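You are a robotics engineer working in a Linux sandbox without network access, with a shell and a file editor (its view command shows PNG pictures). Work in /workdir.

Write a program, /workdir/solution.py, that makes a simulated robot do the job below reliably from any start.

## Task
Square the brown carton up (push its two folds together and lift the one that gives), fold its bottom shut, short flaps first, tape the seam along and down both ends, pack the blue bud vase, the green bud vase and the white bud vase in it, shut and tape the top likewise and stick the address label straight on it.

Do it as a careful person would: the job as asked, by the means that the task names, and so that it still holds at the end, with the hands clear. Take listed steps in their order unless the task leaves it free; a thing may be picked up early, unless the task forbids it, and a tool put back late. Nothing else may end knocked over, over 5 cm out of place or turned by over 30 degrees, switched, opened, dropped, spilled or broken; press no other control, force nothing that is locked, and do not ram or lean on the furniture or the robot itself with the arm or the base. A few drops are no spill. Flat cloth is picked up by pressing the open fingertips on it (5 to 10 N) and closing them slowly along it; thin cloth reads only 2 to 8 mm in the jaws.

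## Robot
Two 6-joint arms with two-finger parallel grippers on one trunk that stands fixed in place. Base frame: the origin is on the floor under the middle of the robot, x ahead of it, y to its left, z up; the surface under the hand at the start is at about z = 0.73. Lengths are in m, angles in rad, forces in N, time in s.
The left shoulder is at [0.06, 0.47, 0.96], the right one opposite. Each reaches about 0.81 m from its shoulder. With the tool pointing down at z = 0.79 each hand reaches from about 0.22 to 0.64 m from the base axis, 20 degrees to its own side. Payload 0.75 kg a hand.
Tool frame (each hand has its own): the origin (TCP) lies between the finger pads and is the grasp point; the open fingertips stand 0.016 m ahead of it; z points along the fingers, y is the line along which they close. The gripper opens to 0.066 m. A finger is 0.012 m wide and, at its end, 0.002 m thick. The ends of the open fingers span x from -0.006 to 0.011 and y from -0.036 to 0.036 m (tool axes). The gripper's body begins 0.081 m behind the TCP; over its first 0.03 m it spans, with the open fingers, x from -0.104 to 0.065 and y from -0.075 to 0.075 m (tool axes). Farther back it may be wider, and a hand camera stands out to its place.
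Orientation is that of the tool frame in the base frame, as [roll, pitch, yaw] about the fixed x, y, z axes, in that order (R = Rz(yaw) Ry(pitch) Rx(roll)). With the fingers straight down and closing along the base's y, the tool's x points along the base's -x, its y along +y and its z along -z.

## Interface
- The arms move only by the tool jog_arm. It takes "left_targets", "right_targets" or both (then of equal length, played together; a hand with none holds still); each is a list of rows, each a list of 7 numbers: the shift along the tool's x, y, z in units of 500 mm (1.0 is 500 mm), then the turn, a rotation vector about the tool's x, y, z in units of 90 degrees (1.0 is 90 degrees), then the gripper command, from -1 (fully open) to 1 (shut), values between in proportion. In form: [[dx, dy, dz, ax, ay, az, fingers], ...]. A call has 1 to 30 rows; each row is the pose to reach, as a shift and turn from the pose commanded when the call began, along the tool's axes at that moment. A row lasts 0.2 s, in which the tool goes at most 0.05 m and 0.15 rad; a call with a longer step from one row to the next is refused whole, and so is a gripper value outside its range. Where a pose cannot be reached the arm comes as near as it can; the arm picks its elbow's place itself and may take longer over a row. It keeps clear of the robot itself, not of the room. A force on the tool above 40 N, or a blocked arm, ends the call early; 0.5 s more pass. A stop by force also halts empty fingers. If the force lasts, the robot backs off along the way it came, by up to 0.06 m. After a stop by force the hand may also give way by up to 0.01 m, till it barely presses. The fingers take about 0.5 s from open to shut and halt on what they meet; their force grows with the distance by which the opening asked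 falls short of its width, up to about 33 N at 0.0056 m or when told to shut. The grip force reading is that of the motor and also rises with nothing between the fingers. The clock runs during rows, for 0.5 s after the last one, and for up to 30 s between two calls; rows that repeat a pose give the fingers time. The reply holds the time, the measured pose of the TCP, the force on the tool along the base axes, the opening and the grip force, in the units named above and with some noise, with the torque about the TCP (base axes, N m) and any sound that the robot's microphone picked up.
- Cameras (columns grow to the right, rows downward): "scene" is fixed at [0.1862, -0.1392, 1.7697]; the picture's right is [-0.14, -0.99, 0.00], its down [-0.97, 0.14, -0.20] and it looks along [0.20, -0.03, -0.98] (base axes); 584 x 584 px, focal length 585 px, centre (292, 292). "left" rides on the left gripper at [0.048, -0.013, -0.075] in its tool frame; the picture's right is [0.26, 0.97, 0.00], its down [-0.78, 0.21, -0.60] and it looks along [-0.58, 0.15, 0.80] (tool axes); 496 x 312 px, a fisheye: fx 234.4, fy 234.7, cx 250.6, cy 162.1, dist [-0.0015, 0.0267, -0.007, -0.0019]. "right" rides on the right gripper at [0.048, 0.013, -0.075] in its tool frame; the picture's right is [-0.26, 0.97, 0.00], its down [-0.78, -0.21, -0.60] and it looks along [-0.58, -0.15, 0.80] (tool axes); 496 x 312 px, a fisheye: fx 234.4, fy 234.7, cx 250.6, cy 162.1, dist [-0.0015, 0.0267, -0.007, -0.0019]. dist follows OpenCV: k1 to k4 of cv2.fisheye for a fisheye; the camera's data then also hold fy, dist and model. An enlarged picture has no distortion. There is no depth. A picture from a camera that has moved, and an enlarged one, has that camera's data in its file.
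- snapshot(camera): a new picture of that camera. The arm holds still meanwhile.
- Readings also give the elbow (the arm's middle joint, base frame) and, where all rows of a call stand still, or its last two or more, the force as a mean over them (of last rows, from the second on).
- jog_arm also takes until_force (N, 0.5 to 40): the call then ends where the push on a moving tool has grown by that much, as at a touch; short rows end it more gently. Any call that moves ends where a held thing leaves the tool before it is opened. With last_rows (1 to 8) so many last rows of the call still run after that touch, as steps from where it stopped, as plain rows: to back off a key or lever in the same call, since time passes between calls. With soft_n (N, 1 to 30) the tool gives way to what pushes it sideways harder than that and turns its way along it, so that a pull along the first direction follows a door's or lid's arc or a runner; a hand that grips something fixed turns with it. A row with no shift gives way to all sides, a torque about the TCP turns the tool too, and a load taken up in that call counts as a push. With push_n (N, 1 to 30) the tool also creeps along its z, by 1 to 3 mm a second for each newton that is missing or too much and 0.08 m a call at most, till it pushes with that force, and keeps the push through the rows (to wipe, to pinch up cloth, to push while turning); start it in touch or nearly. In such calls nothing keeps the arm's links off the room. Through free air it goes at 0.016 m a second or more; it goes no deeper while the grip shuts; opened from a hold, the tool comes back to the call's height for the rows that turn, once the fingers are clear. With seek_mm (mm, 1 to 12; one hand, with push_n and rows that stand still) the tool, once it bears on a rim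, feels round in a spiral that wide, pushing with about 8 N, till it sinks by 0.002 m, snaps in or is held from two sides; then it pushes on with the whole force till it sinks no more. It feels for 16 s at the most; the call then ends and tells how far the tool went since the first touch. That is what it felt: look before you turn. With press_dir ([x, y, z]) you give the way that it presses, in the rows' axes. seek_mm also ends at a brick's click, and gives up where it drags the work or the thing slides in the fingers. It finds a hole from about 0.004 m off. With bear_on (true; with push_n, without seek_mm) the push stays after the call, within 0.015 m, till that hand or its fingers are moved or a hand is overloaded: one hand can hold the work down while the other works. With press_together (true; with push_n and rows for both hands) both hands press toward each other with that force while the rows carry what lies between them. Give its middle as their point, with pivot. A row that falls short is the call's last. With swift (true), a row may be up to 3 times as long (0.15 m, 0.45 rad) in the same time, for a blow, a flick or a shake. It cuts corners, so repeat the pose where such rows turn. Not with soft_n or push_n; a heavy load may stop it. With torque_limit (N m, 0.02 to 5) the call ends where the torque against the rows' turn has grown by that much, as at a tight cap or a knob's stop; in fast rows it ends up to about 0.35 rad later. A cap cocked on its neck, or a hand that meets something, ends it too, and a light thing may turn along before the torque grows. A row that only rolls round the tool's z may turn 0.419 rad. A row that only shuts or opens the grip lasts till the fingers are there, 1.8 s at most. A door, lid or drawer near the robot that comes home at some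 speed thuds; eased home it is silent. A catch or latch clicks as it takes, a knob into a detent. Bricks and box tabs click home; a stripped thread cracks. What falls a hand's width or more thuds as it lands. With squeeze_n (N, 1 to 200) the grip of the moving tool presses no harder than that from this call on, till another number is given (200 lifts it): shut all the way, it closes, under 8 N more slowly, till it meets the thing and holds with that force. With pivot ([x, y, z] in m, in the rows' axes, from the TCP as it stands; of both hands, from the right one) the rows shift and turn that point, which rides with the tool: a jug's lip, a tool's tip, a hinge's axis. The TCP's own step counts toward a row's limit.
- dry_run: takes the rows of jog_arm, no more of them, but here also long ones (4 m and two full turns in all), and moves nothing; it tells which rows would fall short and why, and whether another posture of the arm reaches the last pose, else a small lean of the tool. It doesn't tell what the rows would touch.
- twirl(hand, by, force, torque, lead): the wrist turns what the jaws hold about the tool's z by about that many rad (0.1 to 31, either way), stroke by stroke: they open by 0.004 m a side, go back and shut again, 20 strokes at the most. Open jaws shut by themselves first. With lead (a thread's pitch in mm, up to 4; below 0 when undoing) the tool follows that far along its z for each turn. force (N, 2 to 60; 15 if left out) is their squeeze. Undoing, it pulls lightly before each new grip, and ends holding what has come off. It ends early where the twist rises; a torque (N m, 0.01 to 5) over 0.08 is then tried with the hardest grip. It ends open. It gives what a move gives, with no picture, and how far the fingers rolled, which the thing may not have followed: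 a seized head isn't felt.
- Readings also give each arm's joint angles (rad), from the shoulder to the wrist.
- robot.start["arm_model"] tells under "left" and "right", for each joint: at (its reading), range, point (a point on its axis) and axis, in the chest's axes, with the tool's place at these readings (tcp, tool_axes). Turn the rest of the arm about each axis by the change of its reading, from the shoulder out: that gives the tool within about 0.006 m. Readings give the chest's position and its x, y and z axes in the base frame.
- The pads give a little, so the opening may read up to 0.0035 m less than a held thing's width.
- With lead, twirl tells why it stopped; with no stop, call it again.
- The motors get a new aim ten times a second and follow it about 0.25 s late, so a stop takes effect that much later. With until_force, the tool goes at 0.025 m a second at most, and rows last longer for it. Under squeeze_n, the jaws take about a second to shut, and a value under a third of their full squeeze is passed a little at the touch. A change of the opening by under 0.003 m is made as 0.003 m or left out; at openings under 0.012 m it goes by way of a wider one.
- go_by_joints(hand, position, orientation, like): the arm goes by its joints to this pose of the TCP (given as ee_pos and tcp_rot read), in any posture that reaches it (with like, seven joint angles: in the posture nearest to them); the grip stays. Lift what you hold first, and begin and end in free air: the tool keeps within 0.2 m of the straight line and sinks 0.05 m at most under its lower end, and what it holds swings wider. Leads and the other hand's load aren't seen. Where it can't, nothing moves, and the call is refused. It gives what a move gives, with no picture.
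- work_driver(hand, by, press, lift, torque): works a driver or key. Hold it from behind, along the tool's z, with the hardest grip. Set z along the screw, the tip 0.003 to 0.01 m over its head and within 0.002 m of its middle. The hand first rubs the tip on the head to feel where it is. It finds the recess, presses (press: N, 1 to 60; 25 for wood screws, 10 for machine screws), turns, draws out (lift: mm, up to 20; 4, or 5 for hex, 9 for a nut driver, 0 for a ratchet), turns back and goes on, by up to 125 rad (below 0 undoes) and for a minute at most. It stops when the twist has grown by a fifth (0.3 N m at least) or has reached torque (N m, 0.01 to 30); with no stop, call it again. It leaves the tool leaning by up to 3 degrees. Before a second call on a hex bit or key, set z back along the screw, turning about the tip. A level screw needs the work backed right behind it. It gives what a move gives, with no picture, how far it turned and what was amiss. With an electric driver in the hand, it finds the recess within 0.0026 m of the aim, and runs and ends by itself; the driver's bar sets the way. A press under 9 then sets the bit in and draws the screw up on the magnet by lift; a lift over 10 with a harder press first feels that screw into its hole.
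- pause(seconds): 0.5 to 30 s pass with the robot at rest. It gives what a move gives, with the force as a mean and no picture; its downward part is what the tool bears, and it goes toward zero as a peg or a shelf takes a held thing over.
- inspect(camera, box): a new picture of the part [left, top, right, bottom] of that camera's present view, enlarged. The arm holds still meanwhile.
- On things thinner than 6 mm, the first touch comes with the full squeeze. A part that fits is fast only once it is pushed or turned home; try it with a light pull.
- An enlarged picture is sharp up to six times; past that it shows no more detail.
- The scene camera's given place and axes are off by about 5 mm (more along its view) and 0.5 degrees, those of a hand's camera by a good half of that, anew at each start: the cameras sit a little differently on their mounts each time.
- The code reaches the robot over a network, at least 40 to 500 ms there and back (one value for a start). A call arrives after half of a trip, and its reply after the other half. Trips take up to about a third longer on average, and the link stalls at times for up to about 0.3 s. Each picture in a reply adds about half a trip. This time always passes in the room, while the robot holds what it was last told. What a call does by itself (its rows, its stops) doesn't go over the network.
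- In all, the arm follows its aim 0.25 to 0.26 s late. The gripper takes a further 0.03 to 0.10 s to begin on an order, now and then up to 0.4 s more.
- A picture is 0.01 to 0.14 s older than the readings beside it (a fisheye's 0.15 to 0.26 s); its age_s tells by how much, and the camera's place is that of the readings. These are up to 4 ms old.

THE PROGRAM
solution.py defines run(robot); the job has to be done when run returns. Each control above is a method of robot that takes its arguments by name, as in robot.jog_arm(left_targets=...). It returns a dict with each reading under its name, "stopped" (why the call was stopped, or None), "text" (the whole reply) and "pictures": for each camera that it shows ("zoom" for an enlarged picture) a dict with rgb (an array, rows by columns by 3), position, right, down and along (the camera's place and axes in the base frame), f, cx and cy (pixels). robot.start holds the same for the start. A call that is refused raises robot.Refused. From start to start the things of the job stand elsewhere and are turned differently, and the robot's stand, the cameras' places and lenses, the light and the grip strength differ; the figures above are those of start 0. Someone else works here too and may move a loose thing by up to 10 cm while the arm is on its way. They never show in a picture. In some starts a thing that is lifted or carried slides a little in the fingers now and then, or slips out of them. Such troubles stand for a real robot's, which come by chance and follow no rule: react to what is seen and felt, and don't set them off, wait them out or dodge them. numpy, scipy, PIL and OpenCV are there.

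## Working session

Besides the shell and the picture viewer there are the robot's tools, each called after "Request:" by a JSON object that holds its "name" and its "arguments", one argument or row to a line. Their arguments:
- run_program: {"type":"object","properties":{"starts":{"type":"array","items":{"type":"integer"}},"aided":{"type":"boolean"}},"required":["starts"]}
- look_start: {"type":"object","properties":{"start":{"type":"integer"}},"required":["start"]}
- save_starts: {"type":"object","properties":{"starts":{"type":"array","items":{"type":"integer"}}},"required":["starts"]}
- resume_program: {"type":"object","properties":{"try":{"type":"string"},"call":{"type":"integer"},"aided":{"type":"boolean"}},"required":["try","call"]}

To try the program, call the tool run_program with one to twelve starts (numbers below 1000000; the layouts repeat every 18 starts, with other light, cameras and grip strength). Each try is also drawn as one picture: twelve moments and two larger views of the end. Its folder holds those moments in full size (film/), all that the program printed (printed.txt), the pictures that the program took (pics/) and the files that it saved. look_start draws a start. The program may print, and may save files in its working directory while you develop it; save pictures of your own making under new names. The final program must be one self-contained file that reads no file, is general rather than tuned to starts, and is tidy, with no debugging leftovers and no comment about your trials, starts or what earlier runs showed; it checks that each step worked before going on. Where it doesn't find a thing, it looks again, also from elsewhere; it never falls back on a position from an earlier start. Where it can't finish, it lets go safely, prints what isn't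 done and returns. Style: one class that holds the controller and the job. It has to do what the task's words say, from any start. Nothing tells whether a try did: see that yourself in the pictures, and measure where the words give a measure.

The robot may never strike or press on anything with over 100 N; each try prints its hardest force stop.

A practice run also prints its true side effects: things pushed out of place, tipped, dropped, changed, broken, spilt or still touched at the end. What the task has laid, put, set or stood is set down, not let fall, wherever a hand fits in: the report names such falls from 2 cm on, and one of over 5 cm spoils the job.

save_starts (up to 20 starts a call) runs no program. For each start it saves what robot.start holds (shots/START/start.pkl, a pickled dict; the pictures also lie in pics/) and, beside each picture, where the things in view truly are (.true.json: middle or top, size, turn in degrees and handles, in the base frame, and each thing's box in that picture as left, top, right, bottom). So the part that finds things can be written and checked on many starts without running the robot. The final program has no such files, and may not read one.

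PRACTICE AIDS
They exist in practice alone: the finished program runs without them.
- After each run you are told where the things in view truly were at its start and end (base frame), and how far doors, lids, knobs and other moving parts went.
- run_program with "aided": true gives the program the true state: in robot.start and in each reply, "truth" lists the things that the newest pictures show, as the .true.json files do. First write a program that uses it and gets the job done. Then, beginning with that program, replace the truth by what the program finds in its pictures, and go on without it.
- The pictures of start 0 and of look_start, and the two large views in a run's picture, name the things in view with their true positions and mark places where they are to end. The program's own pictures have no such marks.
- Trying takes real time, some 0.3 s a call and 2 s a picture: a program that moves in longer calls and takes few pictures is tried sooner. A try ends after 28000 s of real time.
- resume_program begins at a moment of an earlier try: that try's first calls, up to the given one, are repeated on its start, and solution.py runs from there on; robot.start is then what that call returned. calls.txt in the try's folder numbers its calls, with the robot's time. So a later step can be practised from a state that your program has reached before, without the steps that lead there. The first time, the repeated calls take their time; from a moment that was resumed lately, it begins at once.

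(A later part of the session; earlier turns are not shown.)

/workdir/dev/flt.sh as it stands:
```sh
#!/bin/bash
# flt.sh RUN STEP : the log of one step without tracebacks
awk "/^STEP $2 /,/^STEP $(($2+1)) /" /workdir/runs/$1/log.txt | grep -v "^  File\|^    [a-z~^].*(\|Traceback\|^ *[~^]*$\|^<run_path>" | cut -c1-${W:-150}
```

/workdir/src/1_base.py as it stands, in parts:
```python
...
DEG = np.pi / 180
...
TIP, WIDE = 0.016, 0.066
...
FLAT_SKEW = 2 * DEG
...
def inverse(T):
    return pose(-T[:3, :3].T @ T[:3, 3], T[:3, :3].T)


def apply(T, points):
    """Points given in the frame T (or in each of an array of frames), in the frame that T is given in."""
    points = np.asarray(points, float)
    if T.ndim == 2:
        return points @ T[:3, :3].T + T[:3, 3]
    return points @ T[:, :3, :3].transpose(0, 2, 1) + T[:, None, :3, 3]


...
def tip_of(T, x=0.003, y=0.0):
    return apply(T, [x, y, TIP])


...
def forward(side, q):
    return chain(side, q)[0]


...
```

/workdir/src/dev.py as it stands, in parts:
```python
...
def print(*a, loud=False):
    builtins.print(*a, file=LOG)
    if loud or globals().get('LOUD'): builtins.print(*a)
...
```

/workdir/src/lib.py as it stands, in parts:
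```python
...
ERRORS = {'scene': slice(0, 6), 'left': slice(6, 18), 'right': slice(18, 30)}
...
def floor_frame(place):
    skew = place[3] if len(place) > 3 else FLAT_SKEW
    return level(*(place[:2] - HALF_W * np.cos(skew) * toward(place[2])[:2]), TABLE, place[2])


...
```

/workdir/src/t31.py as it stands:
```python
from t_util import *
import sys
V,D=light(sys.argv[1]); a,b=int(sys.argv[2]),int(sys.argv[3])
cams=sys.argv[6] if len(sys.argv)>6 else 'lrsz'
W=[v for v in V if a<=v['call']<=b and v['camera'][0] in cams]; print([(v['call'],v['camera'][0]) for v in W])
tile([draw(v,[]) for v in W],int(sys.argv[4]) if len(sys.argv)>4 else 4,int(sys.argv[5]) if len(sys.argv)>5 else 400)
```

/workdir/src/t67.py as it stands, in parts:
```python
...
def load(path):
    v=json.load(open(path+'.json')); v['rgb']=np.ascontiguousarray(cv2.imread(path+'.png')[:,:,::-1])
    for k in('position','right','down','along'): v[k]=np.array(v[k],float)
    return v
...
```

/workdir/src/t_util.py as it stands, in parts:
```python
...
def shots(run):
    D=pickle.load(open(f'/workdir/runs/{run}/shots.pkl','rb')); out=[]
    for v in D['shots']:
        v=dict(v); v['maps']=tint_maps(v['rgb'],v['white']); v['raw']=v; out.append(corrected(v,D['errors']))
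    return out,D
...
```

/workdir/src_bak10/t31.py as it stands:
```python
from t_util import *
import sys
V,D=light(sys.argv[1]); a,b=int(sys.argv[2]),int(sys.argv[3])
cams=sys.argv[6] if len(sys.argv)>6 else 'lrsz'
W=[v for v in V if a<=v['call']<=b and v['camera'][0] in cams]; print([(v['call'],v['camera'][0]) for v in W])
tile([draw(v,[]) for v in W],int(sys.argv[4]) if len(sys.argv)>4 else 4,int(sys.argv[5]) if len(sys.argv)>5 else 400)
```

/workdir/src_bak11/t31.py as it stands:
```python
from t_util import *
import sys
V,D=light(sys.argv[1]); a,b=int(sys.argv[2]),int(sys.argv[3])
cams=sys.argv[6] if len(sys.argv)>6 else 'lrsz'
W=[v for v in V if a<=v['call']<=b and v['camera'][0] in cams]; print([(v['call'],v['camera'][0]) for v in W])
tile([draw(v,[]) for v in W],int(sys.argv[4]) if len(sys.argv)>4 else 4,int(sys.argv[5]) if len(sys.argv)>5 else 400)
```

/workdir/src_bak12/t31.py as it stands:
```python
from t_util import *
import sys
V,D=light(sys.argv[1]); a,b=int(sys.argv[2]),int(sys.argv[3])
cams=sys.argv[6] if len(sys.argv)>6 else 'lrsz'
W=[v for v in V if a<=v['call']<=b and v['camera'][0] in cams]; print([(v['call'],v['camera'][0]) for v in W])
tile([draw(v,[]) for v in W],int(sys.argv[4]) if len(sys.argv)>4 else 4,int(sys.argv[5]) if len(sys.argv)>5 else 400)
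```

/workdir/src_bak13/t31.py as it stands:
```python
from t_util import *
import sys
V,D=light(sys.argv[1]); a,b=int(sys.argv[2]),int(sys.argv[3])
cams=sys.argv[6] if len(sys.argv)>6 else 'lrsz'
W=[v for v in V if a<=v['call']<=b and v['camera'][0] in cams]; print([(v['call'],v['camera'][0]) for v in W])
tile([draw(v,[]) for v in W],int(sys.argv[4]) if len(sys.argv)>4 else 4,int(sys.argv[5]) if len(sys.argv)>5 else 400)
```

```bash
cd /workdir; for r in 104_start4010 123_start4028 129_start4046; do echo $r; dev/flt.sh $r 1 | head -14; done; sed -n 135,166p runs/150_start4064/calls.txt | tr '\n' ';'; cd src; python3 t31.py 150_start4064 135 168 3 480
```

```text
104_start4010
STEP 1 squaring the carton
   watch [0.0, 0.0, 0.0, 0.35, 0.31]
   room -0.0055099770943422225 (0, 58, 0) -0.0004986143970378693
   slid [0.005 0.029] -0.15465427394550926
   slid [0.007 0.04 ] -0.1392981464984368
   margin -1.0 -0.0004986143970378693
   lies [0.068 0.195 0.038] 0.9649122807017544
   dragged [ 488.876 -271.563  -85.215] [ 436. -252.  -60.] [0.893 1.975 0.152]
   margin -7.932064456488003e-05 -0.0004986143970378693
   lies [ 0.102 -0.183 -0.107] 1.0
   touch [-0.103 -0.002  0.001] [ 0.229 -0.     0.01 ]
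   36 [-0.102 -0.001  0.001] [ 0.198 -0.002  0.083] 0.31219113025433276
   tube [ 0.403 -0.196] [-60.743  92.327] 0.8630705394190872
 [359] after:  
123_start4028
STEP 1 squaring the carton
   watch [0.0, 0.0, 0.0, 0.0, 0.0]
   room -0.006118813744518253 (0, 58, 0) -0.0004986143970378693
   slid [0.004 0.029] -0.5674443144673167
   slid [0.007 0.04 ] -0.5248538570230757
   margin -1.0 -0.0004986143970378693
   lies [-0.124  0.009 -0.102] 1.0
   dragged [ 487.834 -270.308  -85.092] [ 436. -252.  -60.] [0.885 3.278 0.219]
   margin -0.0003013540047675817 -0.0004986143970378693
   lies [ 0.111 -0.009 -0.111] 1.0
   touch [-0.101  0.     0.002] [0.23  0.001 0.01 ]
   36 [-0.101  0.     0.   ] [ 0.199 -0.002  0.084] 0.31221503717060384
   tube [ 0.404 -0.195] [-60.663  92.493] 0.8779840848806366
 [299] after:  
129_start4046
STEP 1 squaring the carton
   watch [0.0, 0.0, 0.0, 0.0, 0.0]
   room -0.0047554195746827704 (0, 58, 0) -0.0004986143970378693
   slid [0.004 0.029] -0.02138988406848807
   slid [0.006 0.042] -0.0701272498074582
   margin -1.0 -0.0004986143970378693
   lies [0.218 0.069 0.069] 1.0
   dragged [ 487.062 -268.471  -85.039] [ 436. -252.  -60.] [ 3.166  4.022 -0.163]
   margin -0.002078400757835254 -0.0004986143970378693
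   lies [ 0.004 -0.188 -0.091] 1.0
   touch [-0.101 -0.002  0.003] [0.229 0.    0.009]
   36 [-0.102 -0.001  0.   ] [ 0.197 -0.001  0.084] 0.3111890613634233
   tube [ 0.407 -0.196] [-62.203  92.469] 0.9265402843601895
 [286] after:  
135 230.0 s snapshot;136 230.7 s inspect;137 242.0 s jog_arm;138 244.4 s go_by_joints;139 246.6 s go_by_joints;140 248.6 s jog_arm;141 249.0 s inspect;142 250.6 s jog_arm;143 252.3 s jog_arm;144 254.1 s jog_arm;145 255.8 s jog_arm;146 257.5 s jog_arm;147 259.2 s jog_arm;148 260.6 s jog_arm;149 264.9 s jog_arm;150 270.3 s jog_arm;151 272.3 s jog_arm;152 276.2 s jog_arm;153 280.8 s jog_arm;154 306.7 s pause;155 312.6 s jog_arm;156 314.8 s go_by_joints;157 317.0 s go_by_joints;158 318.4 s pause;159 318.8 s snapshot;160 321.7 s go_by_joints;161 324.2 s go_by_joints;162 325.7 s pause;163 326.1 s snapshot;164 328.4 s go_by_joints;165 330.5 s go_by_joints;166 330.9 s inspect;[(135, 's'), (136, 's'), (141, 's'), (159, 'r'), (163, 'r'), (166, 's'), (167, 's')]
```

View /workdir/view/a.png

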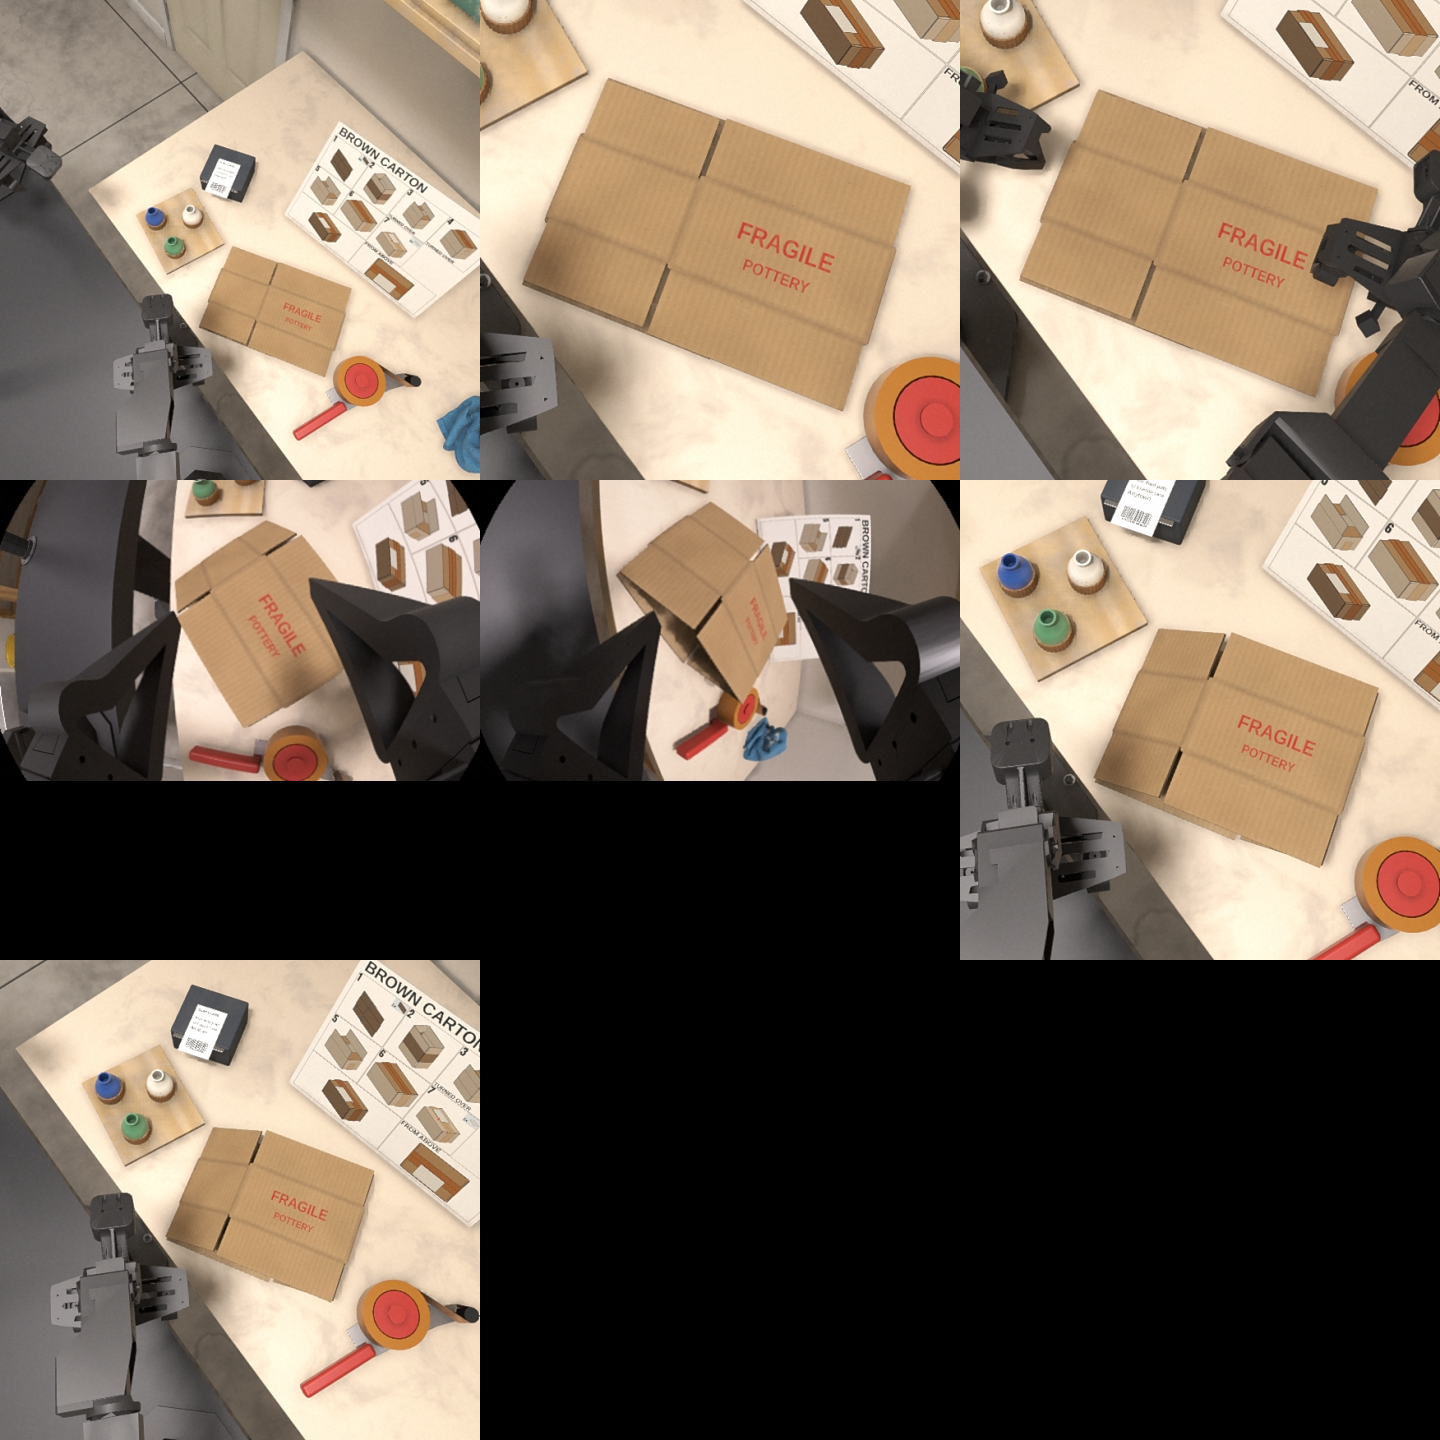

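```bash
cd /workdir/src; cat t_util.py | head -40; python3 - <<'EOF'
from t_util import *
import pickle
for run,site in (('150_start4064',(0.4368,-0.2484,-59.5)),('129_start4046',(0.439,-0.248,-60.2)),('123_start4028',(0.437,-0.249,-59.8)),('150_start4065',(0.351,-0.27,-93.1))):
    D=pickle.load(open(f'/workdir/runs/{run}/shots.pkl','rb')); L=[l for l in D['log'] if 'squar' in l[5] or 1]
    st=pickle.load(open(f'/workdir/runs/{run}/m2.pkl','rb')); err=st['errors']
    G=floor_frame([site[0],site[1],site[2]*DEG,FLAT_SKEW]); print(run); n=0; on=False
    for s,how,q,order,F,tag,m in L:
        if how!='jog': continue
        T=forward(s,q+err[ERRORS[s]][:6]); A=forward(s,order[0]+err[ERRORS[s]][:6])
        p=apply(inverse(G),tip_of(T,0.002,-WIDE/2 if s=='right' else 0)); a=apply(inverse(G),tip_of(A,0.002,-WIDE/2 if s=='right' else 0))
        if s=='right' and abs(a[0]-0.2)<0.01 and abs(a[2]-0.08)<0.01 and abs(a[1])<0.01: on=True
        if on:
            print('  ',s[0],np.round(p*1000),'err',np.round((p-a)*1000),'F',np.round(G[:3,:3].T@F[:3]),'push',np.round(G[:3,:3].T@order[2])); n+=1
        if n>7: break
EOF
```

```text
import sys,pickle,time,glob,json
sys.path.insert(0,'/workdir/dev')
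from lay import things
sys.path.insert(0,'/workdir/src')
from lib import *
np.set_printoptions(precision=3,suppress=True,linewidth=200)
def prep(p,white=None):
    p=dict(p); 
    for k in('position','right','down','along'): p[k]=np.array(p[k])
    p['maps']=tint_maps(p['rgb'],table_colour(p) if white is None else white); return p
def draw(view,solids_list,crop=None):
    im=np.ascontiguousarray(view['rgb'][:,:,::-1])
    for solids in solids_list:
        for u in outline(view,solids,0.008)[1]: cv2.circle(im,(int(u[0]),int(u[1])),1,(255,0,255),-1)
    return im
def tile(ims,cols,w,out='/workdir/view/a.png'):
    ims=[cv2.resize(i,(w,int(w*i.shape[0]/i.shape[1])),interpolation=cv2.INTER_AREA) for i in ims]; rows=[]
    for k in range(0,len(ims),cols):
        r=ims[k:k+cols]; h=max(i.shape[0] for i in r); row=np.zeros((h,w*cols,3),np.uint8)
        for j,i in enumerate(r): row[:i.shape[0],j*w:(j+1)*w]=i
        rows.append(row)
    cv2.imwrite(out,np.vstack(rows))
STARTS=list(range(18))+list(range(1001,1021))
def shots(run):
    D=pickle.load(open(f'/workdir/runs/{run}/shots.pkl','rb')); out=[]
    for v in D['shots']:
        v=dict(v); v['maps']=tint_maps(v['rgb'],v['white']); v['raw']=v; out.append(corrected(v,D['errors']))
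    return out,D
def state(path): return pickle.load(open(f'/workdir/runs/{path}.pkl','rb'))
def obst(d,without=()): return [b for n,bs in d['blocks'].items() if n not in without for b in bs]
def light(run):
    D=pickle.load(open(f'/workdir/runs/{run}/shots.pkl','rb'))
    if not D['shots']:
        with open(f'/workdir/runs/{run}/shots.stream','rb') as f:
            while f.peek(1): D['shots'].append(pickle.load(f))
    return [corrected(v,D['errors']) for v in D['shots']],D
def mapped(v): return dict(v,maps=tint_maps(v['rgb'],v['white']))
150_start4064
   r [200.  -1.  87.] err [-3. -1.  6.] F [18. 12.  2.] push [-12.   0.  -5.]
   l [-105.   -1.    8.] err [-1. -1. -4.] F [ 12.  -5. -13.] push [ 4. -0. -1.]
   r [ 91.  -0. 137.] err [-7. -0.  3.] F [ 4. 17. 16.] push [ -5.   0. -22.]
   r [ 86.  -4. 142.] err [-13.  -4.  -4.] F [ 1. -5.  2.] push [ -5.   0. -22.]
   l [-259.    0.  171.] err [1. 0. 0.] F [12. -1. -4.] push [0. 0. 0.]
   r [ 9. -5. 97.] err [  3.  -5. -11.] F [  2. -10.   4.] push [  1.  -0. -12.]
   r [ 98.  -0. 197.] err [-1. -0.  1.] F [ 0. -3. -7.] push [0. 0. 0.]
   l [-505.   24.  255.] err [-3.  1. -0.] F [ 5. -0. -2.] push [0. 0. 0.]
129_start4046
   r [197.  -1.  85.] err [-6. -1.  4.] F [18. 13.  4.] push [-12.  -0.  -5.]
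   l [-106.   -2.    6.] err [-2. -2. -4.] F [ 12.  -3. -13.] push [ 4.  0. -1.]
   r [ 92.  -2. 134.] err [-6. -2. -0.] F [ 4. 15. 15.] push [ -5.  -0. -22.]
   r [ 87.  -4. 142.] err [-12.  -4.  -3.] F [ 1. -5.  6.] push [ -5.  -0. -22.]
   l [-259.    1.  170.] err [1. 1. 1.] F [11. -0. -4.] push [0. 0. 0.]
   r [ 11.  -2. 105.] err [ 5. -2. -2.] F [  5. -12.  15.] push [  1.   0. -12.]
   r [ 99.   1. 196.] err [0. 1. 1.] F [-0. -2. -7.] push [0. 0. 0.]
   l [-506.   15.  254.] err [-3. -0. -1.] F [ 5. -0. -3.] push [0. 0. 0.]
123_start4028
   r [199.  -1.  86.] err [-4. -2.  5.] F [17. 11.  3.] push [-12.  -0.  -5.]
   l [-107.    0.    4.] err [-2.  0. -7.] F [ 12.  -4. -12.] push [ 4.  0. -1.]
   r [ 93.  -2. 134.] err [-5. -2. -0.] F [ 5. 15. 15.] push [ -5.  -0. -22.]
   r [ 86.  -3. 142.] err [-13.  -3.  -4.] F [ 1. -0.  8.] push [ -5.  -0. -22.]
   l [-259.    1.  171.] err [1. 1. 1.] F [11. -2. -4.] push [0. 0. 0.]
   r [ 11.  -3. 106.] err [ 5. -3. -2.] F [  5. -11.  14.] push [  1.   0. -12.]
   r [ 98.   0. 196.] err [-1.  0. -0.] F [-0. -2. -8.] push [0. 0. 0.]
   l [-505.   21.  256.] err [-3.  0.  1.] F [ 1.  0. -0.] push [0. 0. 0.]
150_start4065
   r [199.  -0.  82.] err [-3. -0.  2.] F [12. -2. -2.] push [-12.   0.  -5.]
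   l [-103.   -5.    6.] err [ 1. -5. -4.] F [ 14.  12. -11.] push [ 4. -0. -1.]
   r [100.  -2. 134.] err [ 1. -2. -0.] F [ 9. -7. 26.] push [ -5.   0. -22.]
   r [ 92.  -3. 143.] err [-7. -3. -3.] F [ 8. -5. 16.] push [ -5.   0. -22.]
   l [-260.   -2.  167.] err [-0. -2. -2.] F [ 9.  9. -4.] push [0. 0. 0.]
   r [  9.  -3. 106.] err [ 2. -3. -2.] F [14. -8. 15.] push [  1.  -0. -12.]
   r [ 98.   1. 197.] err [-0.  1.  2.] F [-0. -0. -7.] push [0. 0. 0.]
   l [-425. -204.  255.] err [-0. -2.  1.] F [ 4.  2. -0.] push [0. 0. 0.]
```

```bash
cd /workdir; cat src/2_models.py; sed -n '/^# Packing\|^def vase_frame\|^def on_neck/,$p' src/5_moves.py | sed -n 1,75p
```

```text
# ---------------------------------------------------------------- shapes of the things, each a list of convex solids

CUBE = grid((0, 1), (0, 1), (0, 1))
RING = np.array([toward(angle) for angle in np.arange(20) * np.pi / 10])
VASE_RADIUS, BOARD_TOP, LABEL_Z = 0.0265, TABLE + 0.012, TABLE + 0.075
LABEL_HALF = np.array([0.051, 0.03, 0.0001])
BOARD_HALF, FEEDER_HALF = np.array([0.095, 0.085, 0.006]), np.array([0.06, 0.06, 0.0375])
GUN_Z = TABLE + 0.029
GUN_HUB, GUN_HANDLE = np.array([-0.106, 0.06, 0.0]), np.array([-0.227, 0.033, 0.0])
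GUN_MASS, GUN_CENTRE = 0.4, np.array([-0.11, 0.04, 0.0])


def brick(centre, half):
    return np.asarray(centre) + (2 * CUBE - 1) * half


def drum(centre, *rings):
    """A round solid through the rings (radius, height)."""
    return np.vstack([centre + RING * radius + Z * height for radius, height in rings])


def placed(T, solids):
    return [apply(T, solid) for solid in solids]


def carton(skew, upper, lower):
    """Walls and flaps in the carton's frame; the flaps' angles, inward, go near, front, far, back."""
    u, v = X * HALF_L, toward(skew) * HALF_W
    corners, solids = [u - v, u + v, v - u, -u - v, u - v], []
    for k in range(4):
        start, edge, height = corners[k], corners[k + 1] - corners[k], LONG_H if k % 2 else SHORT_H
        along = edge / np.hypot(edge[0], edge[1])
        out = np.array([along[1], -along[0], 0])
        solids.append(start - Z * height + CUBE @ [edge, 2 * height * Z, out * CARD])
        for up, angle in ((Z, upper[k]), (-Z, lower[k])):
            reach, face = up * np.cos(angle) - out * np.sin(angle), out * np.cos(angle) + up * np.sin(angle)
            hinge = start + along * 0.004 + (out - face) * CARD / 2 + up * height
            solids.append(hinge + CUBE @ [edge - along * 0.008, reach * FLAP, face * CARD])
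    return solids


def lying(x, y, yaw, skew):
    """Frame of a carton that lies on a long wall; its upper flaps are those toward the robot."""
    return pose([x, y, TABLE + CARD + HALF_W * np.sin(skew)], spin(2, yaw) @ spin(0, np.pi / 2))


FLAT_CARTON = carton(FLAT_SKEW, np.zeros(4), np.zeros(4))


def flat_shape(p):
    return placed(lying(*p, FLAT_SKEW), FLAT_CARTON)


def tube_shape(p, shut):
    return placed(lying(*p), carton(p[3], np.zeros(4), np.full(4, np.pi / 2 * shut)))


def standing(p, upright):
    """Frame of a carton (x, y, yaw) that stands on its shut bottom, or else on the edges of its open top flaps."""
    return level(p[0], p[1], TABLE + LONG_H + (CARD / 2 if upright else FLAP), p[2])


def box_shape(p, upright):
    """A standing carton: x, y, yaw, skew and the angles of its four upper flaps."""
    return placed(standing(p, upright), carton(p[3], p[4:8], np.full(4, np.pi / 2 * upright)))


def board_shape(p):
    return placed(level(p[0], p[1], TABLE + BOARD_HALF[2], p[2]), [brick(0 * Z, BOARD_HALF)])


def feeder_shape(p):
    return placed(level(p[0], p[1], (TABLE + LABEL_Z) / 2, p[2]), [brick(0 * Z, FEEDER_HALF)])


def label_shape(p, height=LABEL_Z):
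    return placed(level(p[0], p[1], height, p[2]), [brick(0 * Z, LABEL_HALF)])


def held_label_shape(p):
    """The free part of a label that the hand holds: place and yaw of its far end, its lean and that end's height."""
    return placed(level(p[0], p[1], p[4], p[2]) @ pose(0 * Z, spin(1, p[3])),
                  [brick(-0.034 * X, LABEL_HALF * [2 / 3, 1, 1])])


# The red parts of the tape gun. Its frame lies in the roller, x toward the nose, z out of the hub.
GUN_RED = [drum(GUN_HUB, (0.037, 0.0235), (0.037, 0.0245)),
           np.vstack([GUN_HANDLE + octant * ([0.0575, 0.0035, 0.009] + 0.007 * unit(CUBE[1:7]))
                      for octant in 2 * CUBE - 1])]
# Where it lies the wrong way up, its plate hides most of the hub, and the handle sinks to the table.
GUN_BACK = [np.maximum(GUN_RED[0] * [1, 1, -1], [-1, 0.073, -1]), np.minimum(GUN_RED[1] + 0.008 * Z, [-0.174, 1, 1])]


def gun_frame(p, flipped=False):
    return level(p[0], p[1], GUN_Z, p[2]) @ pose(0 * Z, spin(0, np.pi * flipped))


def gun_shape(p, flipped=False):
    return placed(gun_frame(p, flipped), GUN_BACK if flipped else GUN_RED)


GLAZE = [drum(0 * Z, (0.0215, 0.025), (0.0232, 0.032), (0.0208, 0.042), (0.0143, 0.051), (0.008, 0.056)),
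         drum(0 * Z, (0.0088, 0.056), (0.0088, 0.064)), drum(0 * Z, (0.0112, 0.0685), (0.0112, 0.07))]


def vase_shape(foot, colour):
    """The glazed part of a vase, above its brown sleeve. The darker the glaze, the more edge is lost in gloss."""
    swell = {'blue': 1.0, 'green': 1.035, 'white': 1.095}[colour]
    return [solid * [swell, swell, 1] + foot for solid in GLAZE]


def vase_blocks(foot):
    return [(pose(foot + 0.022 * Z), (VASE_RADIUS, 0.022)), (pose(foot + 0.055 * Z), (0.014, 0.015))]


def board_blocks(p):
    return [(level(p[0], p[1], TABLE + BOARD_HALF[2], p[2]), BOARD_HALF)]


def feeder_blocks(p):
    frame = level(p[0], p[1], LABEL_Z, p[2])
    return [(frame @ pose([0.032, 0, -FEEDER_HALF[2]]), FEEDER_HALF),
            (frame @ pose(-0.009 * Z), LABEL_HALF + 0.009 * Z)]


def gun_blocks(p, flipped=False):
    frame = gun_frame(p, flipped)
    return [(frame @ pose(GUN_HUB), (0.056, 0.03)), (frame @ pose([-0.22, 0.03, 0]), (0.075, 0.018, 0.03)),
            (frame @ pose([-0.03, 0.01, 0]), (0.045, 0.028, 0.03))]


def carton_blocks(solids, frame):
    """A block round the carton's solids, along the axes of a frame."""
    corners = apply(inverse(frame), np.vstack(solids))
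    return [(frame @ pose((corners.min(axis=0) + corners.max(axis=0)) / 2), np.ptp(corners, axis=0) / 2)]


def on_neck(pitch, back=0.0):
    """A hand with the middle of its fingertips where a vase's neck begins."""
    R = tool(0, pitch)
    return tip_at(0.058 * Z - back * R[:, 2], R, 0.001)


def vase_frame(foot, heading):
    return level(*foot, heading)


def best_hold(side, foot, pitches, blocks):
    """The heading and pitch with which a hand best takes or leaves a vase, and the margin that it has."""
    def margins(hold):
        yield 0.03 - 0.004 * abs(wrap(hold[0] - ahead)) - 0.0004 * (pitches[0] - hold[1])
        way = [on_neck(hold[1], 0.06), on_neck(hold[1]), raised(on_neck(hold[1]), 0.035)]
        yield leeway(side, carry(vase_frame(foot, hold[0]), way), NECK_OPENING, blocks)

    ahead = bearing(foot - SHOULDER[side])
    return best_of([(ahead + turn * DEG, pitch) for pitch in pitches for turn in (0, 20, -20, 45, -45, 80, -80)],
                   margins)


def packing_way(slot, skew):
    """The vase's frames in the carton's frame, from above the flaps down into its slot."""
    (x, y), heading, _, (dx, dy) = slot
    floor, turn = CARD - LONG_H, spin(2, (heading + skew) * DEG)
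    lean = -np.sign(x) * np.interp(abs(x + dx), [0.02, 0.04], [4, 10]) * DEG
    return [pose([x + dx, y + dy, floor + up], spin(1, lean) @ turn) for up in (0.185, 0.105, 0.05, 0.009)] + [
        pose([x, y, floor], spin(1, -np.sign(x) * 4 * DEG) @ turn)]


def plan_relay(pitch, pitches, board, edge, blocks):
    """A free spot on the board or the table where the left hand can set a vase down for the right one."""
    def margins(spot):
        yield 0.03 - 0.02 * abs(spot[0] - 0.36) - 0.02 * abs(spot[1])
        inside = -block_distance((board[0], BOARD_HALF + Z), spot)
        yield (inside - 0.012) if inside > 0 else min(-inside - 0.02, spot[0] - edge - 0.02)
        yield spare(spot + 0.02 * Z + VASE_POINTS, blocks) - 0.005
        yield best_hold('right', spot, pitches, blocks)[1]
        yield best_hold('left', spot, (pitch,), blocks)[1]

    spots = grid(np.arange(0.3, 0.48, 0.015), np.arange(-0.12, 0.1, 0.015), [TABLE])
    spots[block_distance(board, spots + 0.005 * Z) < 0, 2] = BOARD_TOP
    return best_of(spots[np.argsort(norm(spots[:, :2] - [0.36, 0]))], margins)


# The label. Its frame lies in its middle, x toward the end that the left hand does not hold.

LABEL_PLACE = level(0, -0.032, LONG_H + CARD / 2, np.pi)
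LABEL_OPENING = 0.022


def on_label(skew, pitch, lean, back=0.0, up=0.0):
    """The left hand on one end of the label, which leans on the other. Askew, the hand turns in its pads' plane."""
    tip = spin(1, lean * DEG) @ (-0.068 * X) + spin(1, pitch * DEG) @ (-0.022 * X) + [LABEL_HALF[0] - back, 0, up]
    return tip_at(tip, tool(0, pitch, -90) @ spin(1, skew * DEG))


def peeling_way(skew):
    return [on_label(skew, 28, *spot)
            for spot in ((0, 0.042, -0.007), (0, 0.002, -0.007), (0,), (20,), (35,), (35, 0.01, 0.03))]


def sticking_way(skew, pitch):
    return [on_label(skew, pitch, *spot)
            for spot in ((pitch + 7, 0, 0.03), (pitch + 7,), (25,), (12,), (0,), (0, 0.03, 0.014))]


def pressing(x, y, gap=0.0, force=0):
    """The shut right hand on the label."""
    return tip_at([x, y, gap], tool(150 * DEG, 66), -0.001), -Z * force
```

```bash
cd /workdir; sed -n 1,294p src/1_base.py | grep -v "^$" | sed -n 18,250p
```

```text
# Arms
SIGN = {'left': -1.0, 'right': 1.0}
SHOULDER = {'left': np.array([0.06, 0.47, 0.96]), 'right': np.array([0.06, -0.47, 0.96])}
UPPER_ARM, ELBOW_BEND, FOREARM, HAND = 0.30594, 0.1962, 0.3, 0.1997
JOINT_LOW = np.array([-3.054, -1.815, 0.035, -3.054, -1.8326, -3.054])
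JOINT_HIGH = np.array([3.054, 1.2217, 3.1067, 3.054, 2.199, 3.054])
JOINT_FRICTION = np.array([0.003, 0.009, 0.009, 0.0033, 0.0048, 0.004])
LOAD_FRICTION = np.array([0, 0.487, 0, 0, 0, 0])
JOINT_STIFFNESS = np.array([140.0, 265, 227, 50, 50, 15])
TIP, WIDE = 0.016, 0.066
# Carton: half of its inner length and width, half heights at the long and short hinges, flap and card
HALF_L, HALF_W, LONG_H, SHORT_H, FLAP, CARD = 0.1, 0.065, 0.048, 0.0445, 0.066, 0.0035
FLAT_SKEW = 2 * DEG
# ---------------------------------------------------------------- geometry
def spin(axis, angle):
    """Rotation about a base axis; an array of angles gives an array of rotations."""
    i, j = (axis + 1) % 3, (axis + 2) % 3
    R = np.zeros(np.shape(angle) + (3, 3))
    R[..., axis, axis] = 1
    R[..., i, i] = R[..., j, j] = np.cos(angle)
    R[..., j, i] = np.sin(angle)
    R[..., i, j] = -R[..., j, i]
    return R
def pose(position, R=np.eye(3)):
    T = np.zeros(np.shape(R)[:-2] + (4, 4))
    T[..., :3, :3], T[..., :3, 3], T[..., 3, 3] = R, position, 1
    return T
def level(x, y, z, yaw):
    return pose([x, y, z], spin(2, yaw))
def inverse(T):
    return pose(-T[:3, :3].T @ T[:3, 3], T[:3, :3].T)
def apply(T, points):
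    """Points given in the frame T (or in each of an array of frames), in the frame that T is given in."""
    points = np.asarray(points, float)
    if T.ndim == 2:
        return points @ T[:3, :3].T + T[:3, 3]
    return points @ T[:, :3, :3].transpose(0, 2, 1) + T[:, None, :3, 3]
def shifted(T, offset):
    return pose(T[:3, 3] + offset, T[:3, :3])
def split(waypoint):
    """Pose and push of a waypoint, which is a pose alone or a pose with a force to push with."""
    return waypoint if isinstance(waypoint, tuple) else (waypoint, np.zeros(3))
def carry(T, waypoints):
    """Waypoints given in the frame T, in the frame that T is given in."""
    return [(T @ place, T[:3, :3] @ push) for place, push in map(split, waypoints)]
def raised(waypoint, height):
    return shifted(split(waypoint)[0], height * Z)
def above(side, waypoint, height):
    """The pose from which a hand comes down to a waypoint: higher, and a little nearer to its shoulder."""
    T = split(waypoint)[0]
    return shifted(T, height * (Z + 0.3 * unit((SHOULDER[side] - T[:3, 3]) * [1, 1, 0])))
def twist(vector):
    """The pose for a shift and a rotation vector."""
    return pose(vector[:3], Rotation.from_rotvec(vector[3:]).as_matrix())
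def rotation_vector(R):
    return Rotation.from_matrix(R).as_rotvec()
def norm(v):
    return np.linalg.norm(v, axis=-1)
def unit(v):
    return np.asarray(v, float) / (norm(v)[..., None] + 1e-12)
def wrap(angle):
    return (angle + np.pi) % (2 * np.pi) - np.pi
def bearing(v):
    return np.arctan2(v[1], v[0])
def toward(heading):
    return np.array([np.cos(heading), np.sin(heading), 0.0])
def apart(A, B):
    """Distance and angle between two poses."""
    return norm(A[:3, 3] - B[:3, 3]), np.arccos(np.clip((np.sum(A[:3, :3] * B[:3, :3]) - 1) / 2, -1, 1))
def between(A, B, count):
    """So many poses on the straight way from A to B, B being the last."""
    parts = np.arange(1, count + 1)[:, None] / count
    turns = Rotation.from_rotvec(parts * rotation_vector(A[:3, :3].T @ B[:3, :3])).as_matrix()
    return list(pose(A[:3, 3] + parts * (B[:3, 3] - A[:3, 3]), A[:3, :3] @ turns))
def filled(waypoints):
    """The poses of waypoints, with more on the straight ways between them."""
    poses = [split(waypoint)[0] for waypoint in waypoints]
    found = poses[:1]
    for A, B in zip(poses, poses[1:]):
        found += between(A, B, 1 + int(np.divide(apart(A, B), (0.04, 0.15)).max()))
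    return found
def tool(heading, pitch, roll=0.0):
    """Orientation of a tool that points to a heading, pitch degrees below level; at roll 0 its camera is under it."""
    return spin(2, heading) @ spin(1, (90 + pitch) * DEG) @ spin(2, roll * DEG)
def tip_at(point, R, x=0.003, y=0.0):
    """Tool pose that brings the spot (x, y) of the fingers' end to a point."""
    return pose(np.asarray(point) - R @ [x, y, TIP], R)
def tip_of(T, x=0.003, y=0.0):
    return apply(T, [x, y, TIP])
# ---------------------------------------------------------------- kinematics
def chain(side, q):
    """Tool pose, elbow, wrist and joint axes of a posture, or of an array of postures."""
    s, q = SIGN[side], np.asarray(q).T
    waist = spin(2, s * q[0])
    elbow = SHOULDER[side] + (waist @ spin(1, q[1] + ELBOW_BEND))[..., 2] * UPPER_ARM
    fore = waist @ spin(1, q[1] + q[2])
    wrist = elbow + fore[..., 2] * FOREARM
    rolled = fore @ spin(2, s * q[3])
    R = rolled @ spin(1, q[4]) @ spin(2, s * q[5])
    axes = [s * waist[..., 2], waist[..., 1], waist[..., 1], s * fore[..., 2], rolled[..., 1], s * R[..., 2]]
    return pose(wrist + R[..., 2] * HAND, R), elbow, wrist, np.array(axes)
def forward(side, q):
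    return chain(side, q)[0]
def postures(side, T):
    """The joint angles that give a tool pose: with the wrist bent either way, or none."""
    wrist = T[:3, 3] - HAND * T[:3, 2] - SHOULDER[side]
    cosine = (wrist @ wrist - UPPER_ARM ** 2 - FOREARM ** 2) / (2 * UPPER_ARM * FOREARM)
    if abs(cosine) > 0.975:
        return []
    s, waist, bend = SIGN[side], bearing(wrist), np.arccos(cosine)
    shoulder = (np.arctan2(norm(wrist[:2]), wrist[2]) - ELBOW_BEND
                - np.arctan2(FOREARM * np.sin(bend), UPPER_ARM + FOREARM * cosine))
    M = (spin(2, waist) @ spin(1, shoulder + bend + ELBOW_BEND)).T @ T[:3, :3]
    a, b, c = np.arctan2(M[1, 2], M[0, 2]), np.arccos(np.clip(M[2, 2], -1, 1)), np.arctan2(M[2, 1], -M[2, 0])
    arm = [s * waist, shoulder, bend + ELBOW_BEND]
    return [np.array(arm + [s * a, b, s * c]), np.array(arm + [s * wrap(a + np.pi), -b, s * wrap(c + np.pi)])]
def within_reach(side, T):
    """A pose, drawn toward the shoulder if it lies a little beyond the arm's reach."""
    wrist = T[:3, 3] - HAND * T[:3, 2] - SHOULDER[side]
    return shifted(T, -unit(wrist) * np.clip(norm(wrist) - 0.598, 0, 0.025))
def give(side, q, force, load):
    """How far the soft joints yield to the arm's weight, to a push with that force and to a load (mass, centre)."""
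    T, elbow, wrist, axes = chain(side, q)
    pivots = np.array([SHOULDER[side], SHOULDER[side], elbow, wrist, wrist, wrist])
    upper, fore, hand = elbow - SHOULDER[side], wrist - elbow, T[:3, 3] - wrist
    arms = np.array([0 * Z, 0.059 * upper + 0.046 * fore + 0.012 * hand, 0.019 * fore + 0.008 * hand,
                     0.055 * hand, 0.04 * hand, 0 * Z])
    moments = np.cross(T[:3, 3] - pivots, force) + np.cross(apply(T, load[1]) - pivots, 9.81 * load[0] * Z)
    return np.sum(axes * (np.cross(arms, Z) + moments / JOINT_STIFFNESS[:, None]), axis=1)
def grid(*ranges):
    return np.array(list(itertools.product(*ranges)), float)
def hand_points(side, opening):
    """Points on the outside of a hand, in its tool frame."""
    half = 500 * opening
    fingers = [grid((back, 0, front), (-y - half, -half, half, y + half), [z])
               for back, front, y, z in ((-1, 7, 2, 16), (-10, 12, 10, 0), (-19, 19, 24, -24), (-28, 28, 32, -50))]
    rail = [grid((-20, 0, 20), (-76, -52, 52, 76), (-70, -98)), grid((-40, 30), (-26, 0, 26), (-70, -98))]
    camera = grid((42, 65), (4 * SIGN[side], 24 * SIGN[side]), (-68, -92))
    housing = grid((-112, -92, -72, -50), (-28, 0, 28), (-94, -134))
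    wrist = grid((-32, 0, 32), (-32, 0, 32), (-134, -165, -200, -230))
    return np.vstack(fingers + rail + [camera, housing, wrist]) / 1000
HAND_BALLS = np.array([[0, 0, -0.025], [0, -0.045, -0.085], [0, 0.045, -0.085], [-0.08, 0, -0.114],
                       [0.053, 0, -0.08], [0, 0, -0.14], [0, 0, -0.2]])
BALL_RADII = np.array([0.045, 0.045, 0.045, 0.047, 0.03, 0.05, 0.05] + [0.05] * 5 + [0.06] * 4)
def arm_balls(side, q):
    """Centres of the balls that cover an arm, for an array of postures."""
    T, elbow, wrist, _ = chain(side, q)
    fore = [wrist + (elbow - wrist) * part for part in (0.2, 0.4, 0.6, 0.8, 1.0)]
    upper = [elbow + (SHOULDER[side] - elbow) * part for part in (0.25, 0.5, 0.75, 1.0)]
    return np.concatenate([apply(T, HAND_BALLS), np.stack(fore + upper, axis=1)], axis=1)
def block_distance(block, points):
    """Distance of points from a block (pose, half sizes, or radius and half height); negative inside it."""
    local = (points - block[0][:3, 3]) @ block[0][:3, :3]
    if len(block[1]) == 2:
        local = np.stack([norm(local[..., :2]), local[..., 2]], axis=-1)
    over = np.abs(local) - block[1]
    return norm(np.maximum(over, 0)) + np.minimum(over.max(axis=-1), 0)
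def follow(side, q, poses):
    """Postures for a row of poses, each the nearest to the one before; None if a pose is out of reach."""
    found = []
    for T in poses:
        options = postures(side, T)
        if not options:
            return None
        for option in options:
            option[3::2] = q[3::2] + wrap(option[3::2] - q[3::2])
        q = options[np.abs(np.array(options) - q).sum(axis=1).argmin()]
        found.append(q)
    return np.array(found)
def ease(qs):
    """How far (rad) postures stay from the joints' ends, from a straight arm and from a straight wrist."""
    if qs is None:
        return -1.0
    qs = np.atleast_2d(qs)
    flipped = np.ptp(np.sign(qs[:, 4])) > 0
    return min((qs - JOINT_LOW).min(), (JOINT_HIGH - qs).min(), qs[:, 2].min() - 0.55,
               -0.1 if flipped else np.abs(qs[:, 4]).min() - 0.08)
def easiest(side, waypoints):
    """The postures that take an arm through waypoints with the most ease; None if there are none."""
    poses = [split(waypoint)[0] for waypoint in waypoints]
    ways = [follow(side, q, poses) for q in postures(side, poses[0])]
    ways = [qs for qs in ways if qs is not None]
    return max(ways, key=lambda qs: min(ease(qs), 0.3) + 0.01 * np.sign(qs[0, 4])) if ways else None
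def room(side, qs, blocks, points):
    """Distance of an arm, whose hand has these points, from each block (rows) in each posture (columns)."""
    hand, balls = apply(forward(side, qs), points), arm_balls(side, qs)[:, 6:-3]
    return np.array([np.minimum(block_distance(block, hand).min(axis=1),
                                (block_distance(block, balls) - BALL_RADII[6:-3]).min(axis=1)) for block in blocks])
def arm_gap(left, right):
    """Distance between the arms for each pair of postures."""
    spans = norm(arm_balls('left', left)[:, :, None] - arm_balls('right', right)[:, None])
    return (spans - BALL_RADII - BALL_RADII[:, None]).min(axis=(1, 2))
```

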